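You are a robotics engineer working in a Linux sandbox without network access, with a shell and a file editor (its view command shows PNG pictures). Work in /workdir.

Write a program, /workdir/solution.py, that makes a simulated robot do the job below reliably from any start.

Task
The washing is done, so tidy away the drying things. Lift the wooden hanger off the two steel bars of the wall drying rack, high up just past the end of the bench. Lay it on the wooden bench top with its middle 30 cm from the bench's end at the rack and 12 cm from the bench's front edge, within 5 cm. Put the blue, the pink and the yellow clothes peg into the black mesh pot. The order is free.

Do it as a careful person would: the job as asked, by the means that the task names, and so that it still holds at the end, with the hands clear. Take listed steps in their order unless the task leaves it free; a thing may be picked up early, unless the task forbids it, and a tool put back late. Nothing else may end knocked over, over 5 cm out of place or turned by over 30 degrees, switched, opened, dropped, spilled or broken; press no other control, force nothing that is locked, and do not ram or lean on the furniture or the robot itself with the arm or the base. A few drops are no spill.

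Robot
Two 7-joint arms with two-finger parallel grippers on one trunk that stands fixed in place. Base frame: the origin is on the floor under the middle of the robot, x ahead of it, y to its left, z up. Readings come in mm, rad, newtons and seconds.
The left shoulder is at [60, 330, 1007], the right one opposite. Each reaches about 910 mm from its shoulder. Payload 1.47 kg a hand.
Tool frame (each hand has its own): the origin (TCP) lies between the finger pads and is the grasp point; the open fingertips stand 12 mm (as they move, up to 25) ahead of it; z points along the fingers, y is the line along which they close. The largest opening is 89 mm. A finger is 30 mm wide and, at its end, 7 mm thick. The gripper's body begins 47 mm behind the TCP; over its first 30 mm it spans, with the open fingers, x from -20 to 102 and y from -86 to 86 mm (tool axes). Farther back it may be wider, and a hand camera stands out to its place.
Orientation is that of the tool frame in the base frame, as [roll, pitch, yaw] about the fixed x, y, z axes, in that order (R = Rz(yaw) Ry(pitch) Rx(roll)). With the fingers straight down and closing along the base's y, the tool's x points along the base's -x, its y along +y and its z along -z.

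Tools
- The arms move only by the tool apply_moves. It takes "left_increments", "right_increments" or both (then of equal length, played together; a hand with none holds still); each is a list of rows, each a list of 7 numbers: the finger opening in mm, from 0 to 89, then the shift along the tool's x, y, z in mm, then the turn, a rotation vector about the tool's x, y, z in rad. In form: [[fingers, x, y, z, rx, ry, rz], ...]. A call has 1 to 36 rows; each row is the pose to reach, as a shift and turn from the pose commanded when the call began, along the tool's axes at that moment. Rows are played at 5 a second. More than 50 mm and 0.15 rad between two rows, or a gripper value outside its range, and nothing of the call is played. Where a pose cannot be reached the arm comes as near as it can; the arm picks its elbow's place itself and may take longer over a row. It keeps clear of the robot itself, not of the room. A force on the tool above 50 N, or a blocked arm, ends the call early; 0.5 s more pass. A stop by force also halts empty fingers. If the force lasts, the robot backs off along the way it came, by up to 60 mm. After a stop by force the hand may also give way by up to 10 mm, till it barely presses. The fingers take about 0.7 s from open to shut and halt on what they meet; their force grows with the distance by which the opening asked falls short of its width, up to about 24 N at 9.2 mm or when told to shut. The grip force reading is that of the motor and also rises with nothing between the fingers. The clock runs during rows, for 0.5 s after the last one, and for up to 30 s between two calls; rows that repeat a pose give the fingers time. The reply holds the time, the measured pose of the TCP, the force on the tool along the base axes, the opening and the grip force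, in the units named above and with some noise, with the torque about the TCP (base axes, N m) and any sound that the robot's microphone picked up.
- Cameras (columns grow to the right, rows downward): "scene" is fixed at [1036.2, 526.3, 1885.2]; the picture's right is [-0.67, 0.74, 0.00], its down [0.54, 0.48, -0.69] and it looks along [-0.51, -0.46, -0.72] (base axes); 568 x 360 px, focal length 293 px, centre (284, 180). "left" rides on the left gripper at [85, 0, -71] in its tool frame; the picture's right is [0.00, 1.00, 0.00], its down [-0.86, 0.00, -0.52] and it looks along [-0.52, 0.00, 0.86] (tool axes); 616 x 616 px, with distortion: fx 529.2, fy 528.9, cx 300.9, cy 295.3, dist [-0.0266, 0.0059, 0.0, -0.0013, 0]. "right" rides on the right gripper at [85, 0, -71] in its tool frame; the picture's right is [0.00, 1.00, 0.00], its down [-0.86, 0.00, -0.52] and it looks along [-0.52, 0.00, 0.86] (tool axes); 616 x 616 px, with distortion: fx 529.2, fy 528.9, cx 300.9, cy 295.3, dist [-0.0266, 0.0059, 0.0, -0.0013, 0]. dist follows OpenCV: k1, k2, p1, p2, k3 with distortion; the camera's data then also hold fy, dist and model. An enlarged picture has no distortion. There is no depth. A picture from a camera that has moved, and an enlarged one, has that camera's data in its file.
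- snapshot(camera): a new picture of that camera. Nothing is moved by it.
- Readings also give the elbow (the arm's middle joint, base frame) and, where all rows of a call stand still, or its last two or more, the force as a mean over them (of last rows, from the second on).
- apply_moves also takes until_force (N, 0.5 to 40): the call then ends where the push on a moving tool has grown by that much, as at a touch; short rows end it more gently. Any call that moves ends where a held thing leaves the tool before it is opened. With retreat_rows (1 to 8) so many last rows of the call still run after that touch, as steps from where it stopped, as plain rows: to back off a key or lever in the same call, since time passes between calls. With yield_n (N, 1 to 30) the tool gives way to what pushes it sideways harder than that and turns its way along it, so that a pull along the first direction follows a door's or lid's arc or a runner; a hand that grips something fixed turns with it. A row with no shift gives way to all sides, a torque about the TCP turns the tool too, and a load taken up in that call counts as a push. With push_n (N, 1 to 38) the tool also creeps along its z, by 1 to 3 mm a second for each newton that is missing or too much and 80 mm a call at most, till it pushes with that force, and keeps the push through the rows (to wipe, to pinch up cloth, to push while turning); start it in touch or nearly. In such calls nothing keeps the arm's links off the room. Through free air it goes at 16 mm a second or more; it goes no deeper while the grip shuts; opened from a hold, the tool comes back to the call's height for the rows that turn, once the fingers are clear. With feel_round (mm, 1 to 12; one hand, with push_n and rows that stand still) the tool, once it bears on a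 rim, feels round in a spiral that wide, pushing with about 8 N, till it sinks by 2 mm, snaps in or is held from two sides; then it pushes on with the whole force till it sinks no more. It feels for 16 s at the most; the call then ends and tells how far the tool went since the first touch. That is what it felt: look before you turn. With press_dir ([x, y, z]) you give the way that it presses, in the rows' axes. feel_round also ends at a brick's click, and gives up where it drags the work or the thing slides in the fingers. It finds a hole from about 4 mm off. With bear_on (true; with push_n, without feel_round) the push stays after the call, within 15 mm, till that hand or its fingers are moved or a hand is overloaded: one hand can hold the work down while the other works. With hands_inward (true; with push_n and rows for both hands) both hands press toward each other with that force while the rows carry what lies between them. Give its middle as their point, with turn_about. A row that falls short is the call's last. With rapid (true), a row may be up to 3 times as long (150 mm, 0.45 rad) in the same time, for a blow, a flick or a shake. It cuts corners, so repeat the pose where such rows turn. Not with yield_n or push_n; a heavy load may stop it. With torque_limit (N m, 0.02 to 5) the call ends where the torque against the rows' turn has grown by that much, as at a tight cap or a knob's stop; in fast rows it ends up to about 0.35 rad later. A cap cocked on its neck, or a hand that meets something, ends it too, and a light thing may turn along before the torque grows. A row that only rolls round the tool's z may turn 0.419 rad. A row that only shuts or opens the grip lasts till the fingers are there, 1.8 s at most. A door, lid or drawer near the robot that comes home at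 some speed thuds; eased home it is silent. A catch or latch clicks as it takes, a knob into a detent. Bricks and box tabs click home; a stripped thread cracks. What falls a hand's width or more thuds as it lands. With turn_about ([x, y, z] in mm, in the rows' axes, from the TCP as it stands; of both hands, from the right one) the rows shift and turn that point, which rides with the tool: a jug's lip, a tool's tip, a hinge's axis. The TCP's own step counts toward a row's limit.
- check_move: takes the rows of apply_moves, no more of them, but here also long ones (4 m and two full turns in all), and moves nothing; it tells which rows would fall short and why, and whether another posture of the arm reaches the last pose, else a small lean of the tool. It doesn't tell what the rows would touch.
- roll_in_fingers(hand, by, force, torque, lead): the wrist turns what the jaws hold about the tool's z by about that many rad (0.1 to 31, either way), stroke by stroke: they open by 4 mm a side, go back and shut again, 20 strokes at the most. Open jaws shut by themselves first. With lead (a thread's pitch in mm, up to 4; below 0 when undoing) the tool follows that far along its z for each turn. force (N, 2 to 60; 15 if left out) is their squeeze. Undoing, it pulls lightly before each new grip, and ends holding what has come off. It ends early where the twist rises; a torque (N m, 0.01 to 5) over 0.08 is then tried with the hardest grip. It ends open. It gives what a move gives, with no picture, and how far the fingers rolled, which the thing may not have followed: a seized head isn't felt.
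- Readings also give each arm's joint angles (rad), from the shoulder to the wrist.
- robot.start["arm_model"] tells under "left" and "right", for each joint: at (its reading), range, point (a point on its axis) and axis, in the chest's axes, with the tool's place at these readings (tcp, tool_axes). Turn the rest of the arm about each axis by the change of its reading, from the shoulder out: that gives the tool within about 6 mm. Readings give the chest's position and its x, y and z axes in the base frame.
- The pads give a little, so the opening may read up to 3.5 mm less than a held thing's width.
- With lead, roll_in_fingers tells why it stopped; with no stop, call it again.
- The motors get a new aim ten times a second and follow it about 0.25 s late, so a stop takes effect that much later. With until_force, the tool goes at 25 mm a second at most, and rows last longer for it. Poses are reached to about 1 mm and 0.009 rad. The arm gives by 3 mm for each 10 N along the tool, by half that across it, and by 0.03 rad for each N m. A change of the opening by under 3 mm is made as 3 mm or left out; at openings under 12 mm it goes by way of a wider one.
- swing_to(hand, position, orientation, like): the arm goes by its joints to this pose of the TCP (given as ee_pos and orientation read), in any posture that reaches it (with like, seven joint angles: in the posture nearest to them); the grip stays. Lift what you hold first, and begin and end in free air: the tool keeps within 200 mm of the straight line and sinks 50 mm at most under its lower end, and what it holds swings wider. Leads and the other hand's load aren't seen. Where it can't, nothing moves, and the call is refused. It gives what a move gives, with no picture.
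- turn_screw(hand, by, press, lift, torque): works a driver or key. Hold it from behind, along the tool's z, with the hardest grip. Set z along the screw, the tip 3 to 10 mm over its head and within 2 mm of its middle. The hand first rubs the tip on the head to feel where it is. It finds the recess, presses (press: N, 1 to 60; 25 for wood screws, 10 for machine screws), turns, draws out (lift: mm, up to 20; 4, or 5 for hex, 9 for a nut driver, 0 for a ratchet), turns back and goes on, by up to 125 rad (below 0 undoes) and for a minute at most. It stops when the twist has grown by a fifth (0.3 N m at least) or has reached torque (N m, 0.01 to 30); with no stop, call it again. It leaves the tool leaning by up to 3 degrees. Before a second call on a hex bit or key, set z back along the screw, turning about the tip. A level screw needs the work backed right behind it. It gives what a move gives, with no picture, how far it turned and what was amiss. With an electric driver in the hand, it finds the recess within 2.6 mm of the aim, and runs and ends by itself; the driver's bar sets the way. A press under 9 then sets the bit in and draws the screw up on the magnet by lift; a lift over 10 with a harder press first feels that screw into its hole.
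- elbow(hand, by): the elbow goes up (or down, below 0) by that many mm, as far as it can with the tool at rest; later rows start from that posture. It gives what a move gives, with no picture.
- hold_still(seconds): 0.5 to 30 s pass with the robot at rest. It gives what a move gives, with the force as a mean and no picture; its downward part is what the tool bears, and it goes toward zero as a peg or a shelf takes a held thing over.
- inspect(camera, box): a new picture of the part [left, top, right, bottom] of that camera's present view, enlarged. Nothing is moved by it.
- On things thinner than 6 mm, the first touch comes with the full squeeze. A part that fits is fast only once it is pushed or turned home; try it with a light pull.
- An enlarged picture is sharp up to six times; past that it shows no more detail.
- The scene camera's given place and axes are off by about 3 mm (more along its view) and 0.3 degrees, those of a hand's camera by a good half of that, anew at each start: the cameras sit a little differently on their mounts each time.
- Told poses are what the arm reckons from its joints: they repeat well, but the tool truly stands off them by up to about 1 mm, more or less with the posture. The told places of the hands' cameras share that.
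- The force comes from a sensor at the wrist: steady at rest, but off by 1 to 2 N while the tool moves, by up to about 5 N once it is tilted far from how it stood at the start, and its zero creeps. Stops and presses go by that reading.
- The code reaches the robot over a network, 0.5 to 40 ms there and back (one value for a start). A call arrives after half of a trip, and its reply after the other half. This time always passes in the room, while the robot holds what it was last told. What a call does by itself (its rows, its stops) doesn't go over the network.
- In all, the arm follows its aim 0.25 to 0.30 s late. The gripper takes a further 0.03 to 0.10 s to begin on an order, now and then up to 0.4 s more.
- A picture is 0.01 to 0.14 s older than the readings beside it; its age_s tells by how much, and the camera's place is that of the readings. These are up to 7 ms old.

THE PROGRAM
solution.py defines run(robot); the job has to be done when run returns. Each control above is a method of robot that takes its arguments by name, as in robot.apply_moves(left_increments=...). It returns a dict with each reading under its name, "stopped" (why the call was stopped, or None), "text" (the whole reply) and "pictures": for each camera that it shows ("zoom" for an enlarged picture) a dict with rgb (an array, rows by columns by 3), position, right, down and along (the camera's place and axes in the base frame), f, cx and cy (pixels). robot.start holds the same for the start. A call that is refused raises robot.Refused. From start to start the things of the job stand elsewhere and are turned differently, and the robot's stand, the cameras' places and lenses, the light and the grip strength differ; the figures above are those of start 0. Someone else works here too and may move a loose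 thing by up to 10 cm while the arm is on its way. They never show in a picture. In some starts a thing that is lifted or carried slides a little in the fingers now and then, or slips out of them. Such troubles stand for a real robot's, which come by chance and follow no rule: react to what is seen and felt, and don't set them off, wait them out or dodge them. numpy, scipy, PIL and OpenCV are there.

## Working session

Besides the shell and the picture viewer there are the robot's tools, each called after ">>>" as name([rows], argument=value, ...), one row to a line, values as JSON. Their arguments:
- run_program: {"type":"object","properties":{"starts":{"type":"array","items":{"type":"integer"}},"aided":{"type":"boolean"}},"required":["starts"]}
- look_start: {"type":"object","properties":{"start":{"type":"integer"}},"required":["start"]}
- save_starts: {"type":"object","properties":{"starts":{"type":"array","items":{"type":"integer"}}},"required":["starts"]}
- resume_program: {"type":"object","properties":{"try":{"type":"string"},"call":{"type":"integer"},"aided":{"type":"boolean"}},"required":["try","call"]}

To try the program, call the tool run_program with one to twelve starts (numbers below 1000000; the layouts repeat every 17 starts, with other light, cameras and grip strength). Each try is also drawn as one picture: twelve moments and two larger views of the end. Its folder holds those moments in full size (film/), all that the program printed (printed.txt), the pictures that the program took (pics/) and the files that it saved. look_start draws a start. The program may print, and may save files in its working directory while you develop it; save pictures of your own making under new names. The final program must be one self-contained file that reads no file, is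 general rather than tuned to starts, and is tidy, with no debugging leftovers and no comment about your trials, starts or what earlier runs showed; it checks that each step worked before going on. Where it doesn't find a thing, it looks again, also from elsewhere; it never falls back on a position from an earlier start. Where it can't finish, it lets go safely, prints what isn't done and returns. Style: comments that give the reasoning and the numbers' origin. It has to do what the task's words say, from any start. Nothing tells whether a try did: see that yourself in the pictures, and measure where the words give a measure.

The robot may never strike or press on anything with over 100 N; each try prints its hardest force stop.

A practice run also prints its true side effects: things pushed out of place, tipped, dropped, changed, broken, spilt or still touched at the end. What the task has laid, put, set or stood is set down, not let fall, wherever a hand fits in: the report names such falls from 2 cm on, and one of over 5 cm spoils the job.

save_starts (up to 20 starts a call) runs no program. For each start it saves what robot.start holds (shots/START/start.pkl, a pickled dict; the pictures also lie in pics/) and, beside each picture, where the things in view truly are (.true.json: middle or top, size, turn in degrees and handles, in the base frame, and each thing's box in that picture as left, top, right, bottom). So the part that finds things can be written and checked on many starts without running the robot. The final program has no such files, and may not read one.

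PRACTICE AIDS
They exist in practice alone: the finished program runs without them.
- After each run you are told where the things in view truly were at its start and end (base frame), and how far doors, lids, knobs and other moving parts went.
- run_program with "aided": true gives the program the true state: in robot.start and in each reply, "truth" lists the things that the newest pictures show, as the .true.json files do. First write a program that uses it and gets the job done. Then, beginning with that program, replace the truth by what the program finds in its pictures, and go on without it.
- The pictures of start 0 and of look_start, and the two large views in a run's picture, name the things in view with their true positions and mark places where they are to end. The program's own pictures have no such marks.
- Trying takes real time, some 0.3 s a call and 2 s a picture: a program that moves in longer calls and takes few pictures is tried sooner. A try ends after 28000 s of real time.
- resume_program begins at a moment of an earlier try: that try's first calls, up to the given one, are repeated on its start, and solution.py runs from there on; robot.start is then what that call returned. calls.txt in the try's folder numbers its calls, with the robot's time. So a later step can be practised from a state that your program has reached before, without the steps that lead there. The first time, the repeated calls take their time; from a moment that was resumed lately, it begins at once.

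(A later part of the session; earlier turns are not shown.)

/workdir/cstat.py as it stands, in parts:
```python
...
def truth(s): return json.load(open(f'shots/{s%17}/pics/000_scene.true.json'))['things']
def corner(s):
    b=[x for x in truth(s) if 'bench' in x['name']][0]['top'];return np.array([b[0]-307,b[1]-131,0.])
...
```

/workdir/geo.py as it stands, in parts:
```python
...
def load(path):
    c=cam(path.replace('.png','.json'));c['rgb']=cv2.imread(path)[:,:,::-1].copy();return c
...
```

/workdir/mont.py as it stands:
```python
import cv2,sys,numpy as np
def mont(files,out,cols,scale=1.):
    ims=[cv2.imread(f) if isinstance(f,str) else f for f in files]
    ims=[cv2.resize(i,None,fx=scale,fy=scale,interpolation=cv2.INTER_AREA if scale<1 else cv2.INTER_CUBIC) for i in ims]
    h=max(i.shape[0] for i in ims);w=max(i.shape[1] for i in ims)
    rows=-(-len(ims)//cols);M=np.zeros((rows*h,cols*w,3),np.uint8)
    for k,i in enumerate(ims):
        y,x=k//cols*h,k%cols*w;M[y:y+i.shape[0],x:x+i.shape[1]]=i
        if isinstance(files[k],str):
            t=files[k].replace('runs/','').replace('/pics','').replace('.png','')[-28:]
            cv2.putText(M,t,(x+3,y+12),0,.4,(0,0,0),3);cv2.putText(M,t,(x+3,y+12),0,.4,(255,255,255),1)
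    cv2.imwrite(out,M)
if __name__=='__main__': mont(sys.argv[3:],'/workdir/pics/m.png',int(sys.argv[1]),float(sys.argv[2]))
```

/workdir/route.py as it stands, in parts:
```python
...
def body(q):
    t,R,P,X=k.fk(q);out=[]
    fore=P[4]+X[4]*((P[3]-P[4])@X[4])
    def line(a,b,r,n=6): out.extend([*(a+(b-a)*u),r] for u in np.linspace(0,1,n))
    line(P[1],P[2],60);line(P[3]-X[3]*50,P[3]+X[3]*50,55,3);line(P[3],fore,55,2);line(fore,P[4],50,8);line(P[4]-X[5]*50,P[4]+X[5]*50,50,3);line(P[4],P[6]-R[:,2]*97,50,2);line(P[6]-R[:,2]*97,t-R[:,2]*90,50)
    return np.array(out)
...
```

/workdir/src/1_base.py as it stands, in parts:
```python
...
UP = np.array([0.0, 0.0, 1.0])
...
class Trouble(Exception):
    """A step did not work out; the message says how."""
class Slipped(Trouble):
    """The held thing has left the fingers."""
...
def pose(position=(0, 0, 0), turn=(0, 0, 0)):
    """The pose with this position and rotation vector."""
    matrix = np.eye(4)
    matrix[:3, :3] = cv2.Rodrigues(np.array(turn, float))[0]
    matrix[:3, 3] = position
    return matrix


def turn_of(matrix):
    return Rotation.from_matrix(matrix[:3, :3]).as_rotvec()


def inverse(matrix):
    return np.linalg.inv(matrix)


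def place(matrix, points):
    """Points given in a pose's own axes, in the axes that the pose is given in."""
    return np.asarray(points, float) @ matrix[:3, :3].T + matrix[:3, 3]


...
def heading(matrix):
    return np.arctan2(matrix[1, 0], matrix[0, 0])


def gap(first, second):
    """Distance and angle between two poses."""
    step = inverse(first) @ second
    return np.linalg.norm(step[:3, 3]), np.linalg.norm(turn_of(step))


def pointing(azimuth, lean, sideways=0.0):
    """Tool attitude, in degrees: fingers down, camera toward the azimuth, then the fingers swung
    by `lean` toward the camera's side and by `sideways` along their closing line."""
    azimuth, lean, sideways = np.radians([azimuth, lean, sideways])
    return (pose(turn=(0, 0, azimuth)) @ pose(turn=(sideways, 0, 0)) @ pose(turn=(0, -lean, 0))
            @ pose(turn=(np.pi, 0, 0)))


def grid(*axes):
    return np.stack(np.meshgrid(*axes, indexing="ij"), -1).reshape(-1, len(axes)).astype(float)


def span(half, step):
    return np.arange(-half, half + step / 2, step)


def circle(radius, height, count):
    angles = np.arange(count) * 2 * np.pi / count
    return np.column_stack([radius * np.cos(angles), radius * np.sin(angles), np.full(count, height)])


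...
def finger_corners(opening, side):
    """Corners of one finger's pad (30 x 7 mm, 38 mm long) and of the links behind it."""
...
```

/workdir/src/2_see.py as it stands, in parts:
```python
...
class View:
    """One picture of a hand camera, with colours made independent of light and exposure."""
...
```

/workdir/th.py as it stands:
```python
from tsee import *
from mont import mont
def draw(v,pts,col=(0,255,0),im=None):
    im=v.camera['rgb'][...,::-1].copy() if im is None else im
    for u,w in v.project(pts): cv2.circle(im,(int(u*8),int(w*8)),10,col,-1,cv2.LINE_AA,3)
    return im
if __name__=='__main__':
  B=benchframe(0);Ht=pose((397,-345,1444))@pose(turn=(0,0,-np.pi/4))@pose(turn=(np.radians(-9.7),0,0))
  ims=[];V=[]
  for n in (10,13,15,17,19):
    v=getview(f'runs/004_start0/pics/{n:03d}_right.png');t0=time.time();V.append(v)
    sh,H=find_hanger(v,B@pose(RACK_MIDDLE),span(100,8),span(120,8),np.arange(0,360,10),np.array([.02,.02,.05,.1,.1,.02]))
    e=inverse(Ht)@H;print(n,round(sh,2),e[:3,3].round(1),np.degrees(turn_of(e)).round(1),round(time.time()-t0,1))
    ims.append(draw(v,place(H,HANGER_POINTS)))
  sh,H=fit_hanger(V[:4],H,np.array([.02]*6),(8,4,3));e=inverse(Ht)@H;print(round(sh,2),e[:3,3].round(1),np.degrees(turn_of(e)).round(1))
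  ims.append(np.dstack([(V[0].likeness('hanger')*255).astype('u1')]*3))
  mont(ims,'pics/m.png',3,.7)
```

```bash
cd /workdir && python3 - <<'E'
import pickle,numpy as np
np.set_printoptions(precision=2,suppress=True,linewidth=160)
s=pickle.load(open('shots/0/start.pkl','rb'))
print([k for k in s])
for h in ('left','right'):
    m=s['arm_model'][h]
    for k in m: print(h,k,np.array(m[k]).tolist())
from cstat import *
for st in range(17):
    T=truth(st);C=corner(st);o=f'{st:2d}'
    for t in T:
        if t['name'] in('clothes peg','pen pot'):
            v=np.array(t['centre'][:2])-[60,330];r=np.hypot(*v);rel=(t['yaw']-np.degrees(np.arctan2(v[1],v[0]))+90)%180-90
            o+=f" {'pot' if 'pot' in t['name'] else 'peg'} r{r:.0f}"+(f"/{rel:+.0f}" if 'peg' in t['name'] else '')
    print(o)
E
cat runs/005_start0/calls.txt | sed -n '5,12p' | cut -c1-200
```

```text
['stopped', 'text', 'time_s', 'left_ee_pos', 'left_orientation', 'left_force', 'left_moment', 'left_opening', 'left_grip_force', 'left_joint angles', 'left_elbow', 'right_ee_pos', 'right_orientation', 'right_force', 'right_moment', 'right_opening', 'right_grip_force', 'right_joint angles', 'right_elbow', 'chest position', 'chest axes', 'pictures', 'arm_model']
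left at [-0.81716, -0.63425, 0.41207, 1.74341, 0.26285, 1.97501, 2.76984]
left range [[-3.05433, 3.05433], [-2.02458, 2.05949], [-3.05433, 3.05433], [-0.05236, 3.15905], [-3.05433, 3.05433], [-1.65806, 3.10669], [-3.05433, 3.05433]]
left point [[60.0, 330.0, 0.0], [60.0, 330.0, 0.0], [-58.8, 203.4, 236.0], [-17.0, 217.3, 264.5], [255.5, 302.4, 469.1], [255.5, 302.4, 469.1], [326.7, 330.0, 372.3]]
left axis [[0.0, 0.0, -1.0], [-0.7292, 0.6843, 0.0], [0.4055, 0.4321, -0.8055], [-0.4474, 0.8623, 0.2373], [-0.8549, -0.3345, -0.3965], [-0.3638, 0.9315, -0.0014], [-0.0038, 0.0, 1.0]]
left slides [False, False, False, False, False, False, False]
left tcp [327.2, 330.0, 222.5]
left tool_axes [[-1.0, -0.0007, -0.0038], [-0.0007, 1.0, 0.0], [0.0038, 0.0, -1.0]]
right at [-1.02049, -0.53529, 0.75451, 2.00469, 0.35709, 1.54671, 2.79218]
right range [[-3.05433, 3.05433], [-2.02458, 2.05949], [-3.05433, 3.05433], [-0.05236, 3.15905], [-3.05433, 3.05433], [-1.65806, 3.10669], [-3.05433, 3.05433]]
right point [[60.0, -330.0, 0.0], [60.0, -330.0, 0.0], [-18.2, -202.6, 252.0], [29.7, -211.8, 271.5], [362.3, -304.3, 335.8], [362.3, -304.3, 335.8], [433.7, -330.3, 238.8]]
right axis [[0.0, 0.0, 1.0], [0.8524, 0.5229, 0.0], [-0.2668, 0.4349, 0.8601], [0.313, 0.8831, -0.3494], [0.9392, -0.3425, -0.0242], [0.3426, 0.9395, 0.0], [-0.0001, 0.0, -1.0]]
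right slides [False, False, False, False, False, False, False]
right tcp [433.7, -330.3, 89.0]
right tool_axes [[-1.0, 0.0003, 0.0001], [0.0003, 1.0, 0.0], [-0.0001, 0.0, -1.0]]
 0 peg r531/+51 pot r603 peg r542/-29 peg r548/-12
 1 peg r532/+41 pot r669 peg r535/+55 peg r581/-75
 2 peg r469/+70 pot r644 peg r581/+65 peg r696/+11
 3 peg r630/-40 pot r731 peg r513/-30 peg r594/+10
 4 peg r603/+69 pot r684 peg r506/-80 peg r568/+69
 5 peg r586/-0 pot r687 peg r738/-70 peg r420/+76
 6 peg r642/+14 pot r684 peg r525/+83 peg r490/+85
 7 peg r595/-22 pot r707 peg r549/+85 peg r455/-46
 8 peg r491/-27 pot r761 peg r581/-65 peg r636/+85
 9 peg r637/-18 pot r690 peg r584/-84 peg r543/-5
10 peg r630/+69 pot r665 peg r441/+34 peg r564/-45
11 peg r562/+84 pot r677 peg r555/+90 peg r555/-89
12 peg r425/+67 pot r637 peg r526/+62 peg r626/-27
13 peg r477/-51 pot r624 peg r565/+23 peg r613/+9
14 peg r470/-11 pot r637 peg r450/+48 peg r670/-71
15 peg r527/-69 pot r645 peg r662/-52 peg r409/-14
16 peg r523/-37 pot r667 peg r660/-12 peg r574/+4
5 8.5 s apply_moves
6 10.3 s apply_moves
7 12.2 s apply_moves
8 12.2 s snapshot
9 12.2 s inspect
10 14.2 s apply_moves
11 14.2 s snapshot
12 15.3 s apply_moves
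```

```bash
cd /workdir && ls runs/005_start0/pics/*png | tr '\n' ' ' && python3 mont.py 4 0.55 $(ls runs/005_start0/pics/*left.png | sed -n '2,9p')
```

```text
runs/005_start0/pics/000_left.png runs/005_start0/pics/000_right.png runs/005_start0/pics/000_scene.png runs/005_start0/pics/002_left.png runs/005_start0/pics/005_left.png runs/005_start0/pics/010_left.png runs/005_start0/pics/011_zoom.png runs/005_start0/pics/013_left.png runs/005_start0/pics/015_zoom.png runs/005_start0/pics/019_left.png runs/005_start0/pics/021_left.png runs/005_start0/pics/023_left.png runs/005_start0/pics/028_left.png runs/005_start0/pics/029_zoom.png runs/005_start0/pics/032_left.png runs/005_start0/pics/034_left.png runs/005_start0/pics/038_zoom.png runs/005_start0/pics/041_left.png runs/005_start0/pics/044_left.png runs/005_start0/pics/046_left.png runs/005_start0/pics/051_left.png runs/005_start0/pics/052_zoom.png runs/005_start0/pics/054_left.png runs/005_start0/pics/057_left.png runs/005_start0/pics/060_zoom.png runs/005_start0/pics/064_left.png runs/005_start0/pics/075_right.png runs/005_start0/pics/079_right.png runs/005_start0/pics/080_zoom.png runs/005_start0/pics/082_right.png runs/005_start0/pics/083_zoom.png runs/005_start0/pics/086_scene.png runs/005_start0/pics/089_right.png runs/005_start0/pics/092_zoom.png runs/005_start0/pics/096_right.png 
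```

View /workdir/pics/m.png

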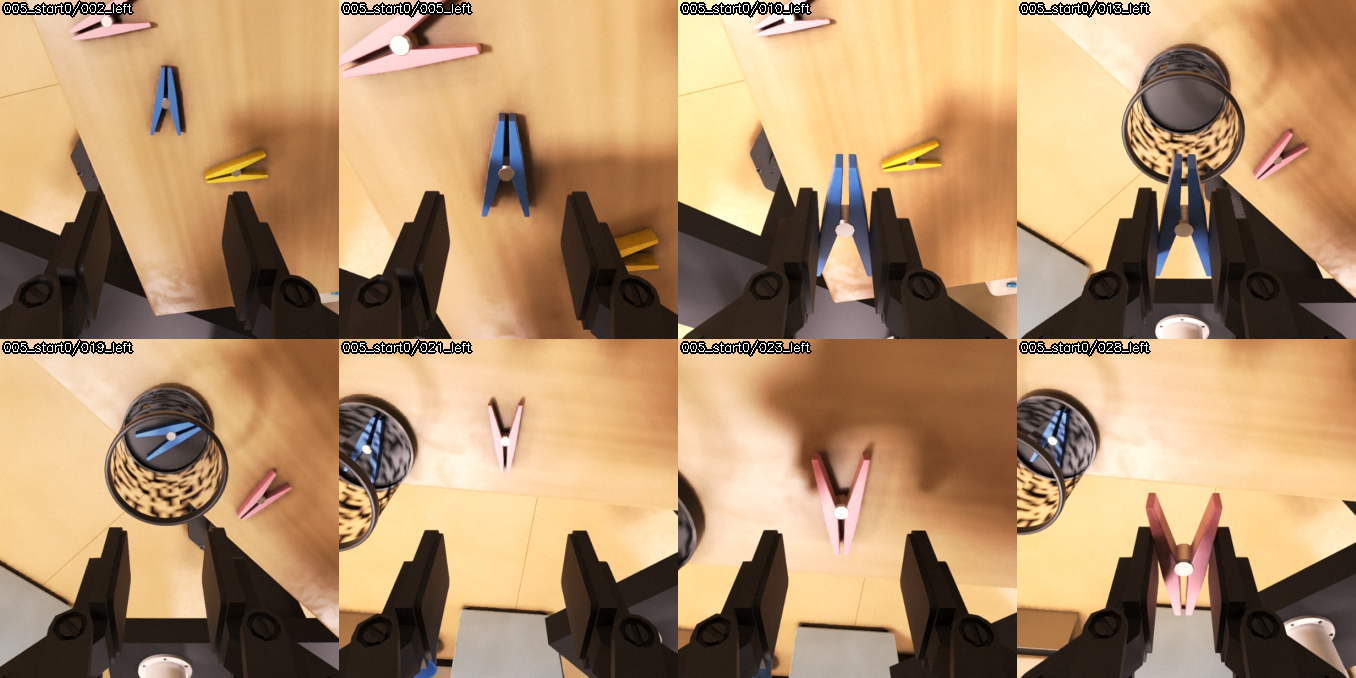

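```bash
cd /workdir && cat >> src/1_base.py <<'E'

def hand_points(opening):
    """Points on the hand's skin, in tool axes: the fingers first, then the camera and the body."""
    parts = []
    for side in (-1, 1):
        corners = finger_corners(opening, side)[:10:2]
        outline = np.vstack([np.linspace(a, b, 6) for a, b in zip(corners, corners[1:])])
        parts += [outline + (shift, 0, 0) for shift in (0, 15, 30)]
    parts.append(grid(np.linspace(-20, 102, 9), span(45, 15), (-47, -77, -110)))
    parts += [circle(62, height, 20) for height in range(-100, -221, -20)]
    return np.vstack(parts)


def box_gap(points, low, high):
    """Distance of each point from a box; below 0 inside it."""
    beyond = np.maximum(np.subtract(low, points), np.subtract(points, high))
    return np.linalg.norm(np.maximum(beyond, 0), axis=1) + np.minimum(beyond.max(1), 0)

E
cat > src/3_arm.py <<'E'
# ---------------------------------------------------------------- arms

WRIST_REACH = 642.0         # shoulder to wrist: 649 mm stretched out, less the arm model's error
ROW_TURN = 0.1              # rad a row, of the 0.15 allowed
ROWS_PER_CALL = 24          # so that a call's rotation vectors stay well short of half a turn
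FAST, CARRYING = 36.0, 22.0     # mm a row


def steps_along(curve, step):
    """Poses along curve(0..1), no farther apart than a row may go."""
    rough = [curve(share) for share in np.linspace(0, 1, 9)]
    count = 8 * max(max(np.divide(gap(a, b), (step, ROW_TURN))) for a, b in zip(rough, rough[1:]))
    return [curve(share) for share in np.linspace(0, 1, int(count) + 2)[1:]]


def straight(start, end, step):
    turn = turn_of(inverse(start) @ end)
    return steps_along(lambda share: pose(share * (end - start)[:3, 3]) @ start @ pose(turn=share * turn), step)


class Arm:
    """One arm: its latest readings, its kinematics and its moves."""

    def __init__(self, robot, side):
        self.robot, self.side = robot, side
        chest, model = pose(robot.start["chest position"]), robot.start["arm_model"][side]
        chest[:3, :3] = np.transpose(robot.start["chest axes"])
        self.zero = np.array(model["at"])
        self.limits = np.transpose(model["range"]) + [[0.05], [-0.05]]
        self.points = place(chest, model["point"])
        self.axes = np.array(model["axis"]) @ chest[:3, :3].T
        self.zero_tool = chest @ pose(model["tcp"], Rotation.from_matrix(np.transpose(model["tool_axes"])).as_rotvec())
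        self.shoulder = self.points[1] * (1, 1, 0)
        self.read(robot.start)
        self.asked = min(self.opening, 89.0)

    def read(self, reply):
        self.tool = pose(reply[f"{self.side}_ee_pos"],
                         Rotation.from_euler("xyz", reply[f"{self.side}_orientation"]).as_rotvec())
        self.joints = np.array(reply[f"{self.side}_joint angles"])
        self.opening = reply[f"{self.side}_opening"]

    def chain(self, joints):
        """The tool's pose, and each joint's place and axis, at these joint angles."""
        moved, points, axes = np.eye(4), [], []
        for point, axis, angle in zip(self.points, self.axes, joints - self.zero):
            points.append(place(moved, point))
            axes.append(moved[:3, :3] @ axis)
            turn = pose(turn=axis * angle)
            turn[:3, 3] = point - place(turn, point)
            moved = moved @ turn
        return moved @ self.zero_tool, np.array(points), np.array(axes)

    def follow(self, path, joints):
        """The joint angles along a path, by least joint motion as the robot does it; None if it fails."""
        postures = []
        for target in path:
            for _ in range(30):
                tool, points, axes = self.chain(joints)
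                error = np.r_[(target - tool)[:3, 3] / 300, turn_of(target @ inverse(tool))]
                if np.abs(error).max() < 0.003:
                    break
                jacobian = np.vstack([np.cross(axes, tool[:3, 3] - points).T / 300, axes.T])
                change = jacobian.T @ np.linalg.solve(jacobian @ jacobian.T + 0.001 * np.eye(6), error)
                joints = np.clip(joints + change * min(1, 0.3 / np.abs(change).max()), *self.limits)
            else:
                return None
            if np.linalg.norm(points[4] - points[1]) > WRIST_REACH:
                return None
            postures.append(joints)
        return postures

    def links(self, joints):
        """Points along the upper arm and the forearm; the links are about 55 mm in radius."""
        points = self.chain(joints)[1]
        return np.vstack([np.linspace(points[a], points[b], 9) for a, b in ((1, 3), (3, 4), (4, 6))])

    def azimuth(self, point):
        """Direction from the shoulder to a point, in degrees."""
        return np.degrees(np.arctan2(point[1] - self.shoulder[1], point[0] - self.shoulder[0]))

    def polar(self, tool):
        """A pose as seen from the shoulder: azimuth, radius, height, lean (two numbers) and roll.
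        The roll is 0 with the camera outward, which is the middle of the wrist's range."""
        azimuth = np.radians(self.azimuth(tool[:3, 3]))
        local = pose(turn=(0, 0, -azimuth)) @ pose(-self.shoulder) @ tool
        axis = np.cross(-UP, local[:3, 2])
        lean = axis * np.arccos(np.clip(-local[2, 2], -1, 1)) / max(np.linalg.norm(axis), 1e-9)
        return np.array([azimuth, local[0, 3], local[2, 3], *lean[:2], heading(pose(turn=-lean) @ local)])

    def from_polar(self, azimuth, radius, height, lean_x=0.0, lean_y=0.0, roll=0.0):
        return (pose(self.shoulder, (0, 0, azimuth)) @ pose((radius, 0, height), (lean_x, lean_y, 0))
                @ pointing(np.degrees(roll), 0))

    def arc(self, start, joints, end, step):
        """(path, joint angles) round the shoulder from one pose to another; None if there is none.
        The hand rolls through camera-outward, or the short way if the wrist is wound past half a turn."""
        first, last = self.polar(start), self.polar(end)
        windings = (0, -np.sign(first[5])) if abs(first[5]) > 2.5 else (0,)
        for winding in sorted(windings, key=lambda turns: abs(first[5] + 2 * np.pi * turns)):
            begin = first + (0, 0, 0, 0, 0, 2 * np.pi * winding)
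            path = steps_along(lambda share: self.from_polar(*(begin + share * (last - begin))), step)
            postures = self.follow(path, joints)
            if postures:
                return path, postures
        return None

    def play(self, path, touch=None):
        """Go along a path. With `touch` (N) it ends on contact, and tells whether there was any."""
        options = {"until_force": touch} if touch else {}
        for first in range(0, len(path), ROWS_PER_CALL):
            steps = [inverse(self.tool) @ target for target in path[first:first + ROWS_PER_CALL]]
            rows = [np.r_[self.asked, step[:3, 3], turn_of(step)].tolist() for step in steps]
            reply = self.robot.apply_moves(**{f"{self.side}_increments": rows}, **options)
            self.read(reply)
            stopped = reply["stopped"] or ""
            if "left the tool" in stopped:
                raise Slipped("it slipped out of the fingers")
            if "as was asked" in stopped:
                return True
            if stopped:
                raise Trouble(f"the {self.side} arm was stopped: {stopped}")
            distance, angle = gap(self.tool, path[first + len(rows) - 1])
            if distance > 15 or angle > 0.08:
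                raise Trouble(f"the {self.side} arm fell short by {distance:.0f} mm and {angle:.2f} rad")
        return False

    def move(self, target, step=FAST, touch=None):
        return self.play(straight(self.tool, target, step), touch)

    def grip(self, opening):
        """Set the fingers; five rows give them a second to get there."""
        self.asked = float(np.clip(opening, 0, 89))
        self.play([self.tool] * 5)

    def holding(self):
        """Told to shut, yet kept apart. The thinnest thing here, a peg on its side, is 10 mm."""
        return self.asked == 0 and self.opening > 5

    def look(self):
        reply = self.robot.snapshot(camera=self.side)
        return View(reply["pictures"][self.side], self.tool, self.opening)


E
grep -n "stopped\|ee_pos" runs/005_start0/printed.txt | head -3; sed -n '1,8p' runs/005_start0/printed.txt | cut -c1-200; cat runs/005_start0/calls.txt | head -5
```

```text
34:move left t 33.5 [663.2 332.1 923.2] q [-0.5   0.57  0.65  1.5  -0.36  1.19  0.21] el [245.9, 394.0, 1230.2] F [0.1, 0.3, 0.2] op 23.1 24.3 stopped in row 3 (left hand): the force on the tool changed by as much as was asked; the commanded pose now lies on the row's line, as far along as the tool got
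57:move left t 52.4 [662.7 331.5 966.2] q [-0.49  0.54  0.67  1.43 -0.34  1.28  0.19] el [239.0, 390.0, 1236.9] F [0.3, -0.1, -0.3] op 0.0 19.6 stopped in row 2 (left hand): the force on the tool changed by as much as was asked; the commanded pose now lies on the row's line, as far along as the tool got
84:move right t 81.6 [ 358.5 -310.7 1500.4] q [-0.63 -0.12  0.95  0.55 -0.51  2.09  0.24] el [81.0, -291.9, 1302.0] F [0.3, 0.2, -0.1] op 0.0 18.3 stopped in row 5 (right hand): the held thing left the tool; the commanded pose is now the measured one
arc left t 5.0 [ 563.2  160.3 1027.3] q [-0.29  0.23  0.69  1.64 -0.15  1.33  1.  ] el [171.1, 328.2, 1283.0] F [0.0, -0.1, -0.3] op 50.2 0.1 None
     minnorm [-0.32  0.23  0.73  1.65 -0.16  1.32  0.99]
move left t 6.4 [561.9 161.1 916.4] q [-0.31  0.31  0.7   1.87 -0.23  1.04  1.05] el [192.9, 336.9, 1273.0] F [-0.1, -0.1, 0.1] op 50.2 0.1 None
     minnorm [-0.28  0.31  0.67  1.87 -0.22  1.04  1.04]
move left t 8.5 [563.4 161.2 877.2] q [-0.28  0.37  0.66  1.92 -0.28  0.95  1.08] el [207.9, 339.0, 1264.9] F [0.3, -0.2, -0.2] op 50.2 0.0 None
     minnorm [-0.29  0.37  0.67  1.92 -0.29  0.94  1.08]
move left t 10.3 [563.4 161.4 877.2] q [-0.28  0.37  0.66  1.92 -0.28  0.94  1.08] el [207.9, 339.0, 1264.9] F [0.2, -0.1, -0.2] op 23.8 24.3 None
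     minnorm [-0.28  0.37  0.67  1.92 -0.28  0.94  1.08]
1 5.0 s apply_moves
2 5.0 s snapshot
3 6.4 s apply_moves
4 6.4 s snapshot
5 8.5 s apply_moves
```

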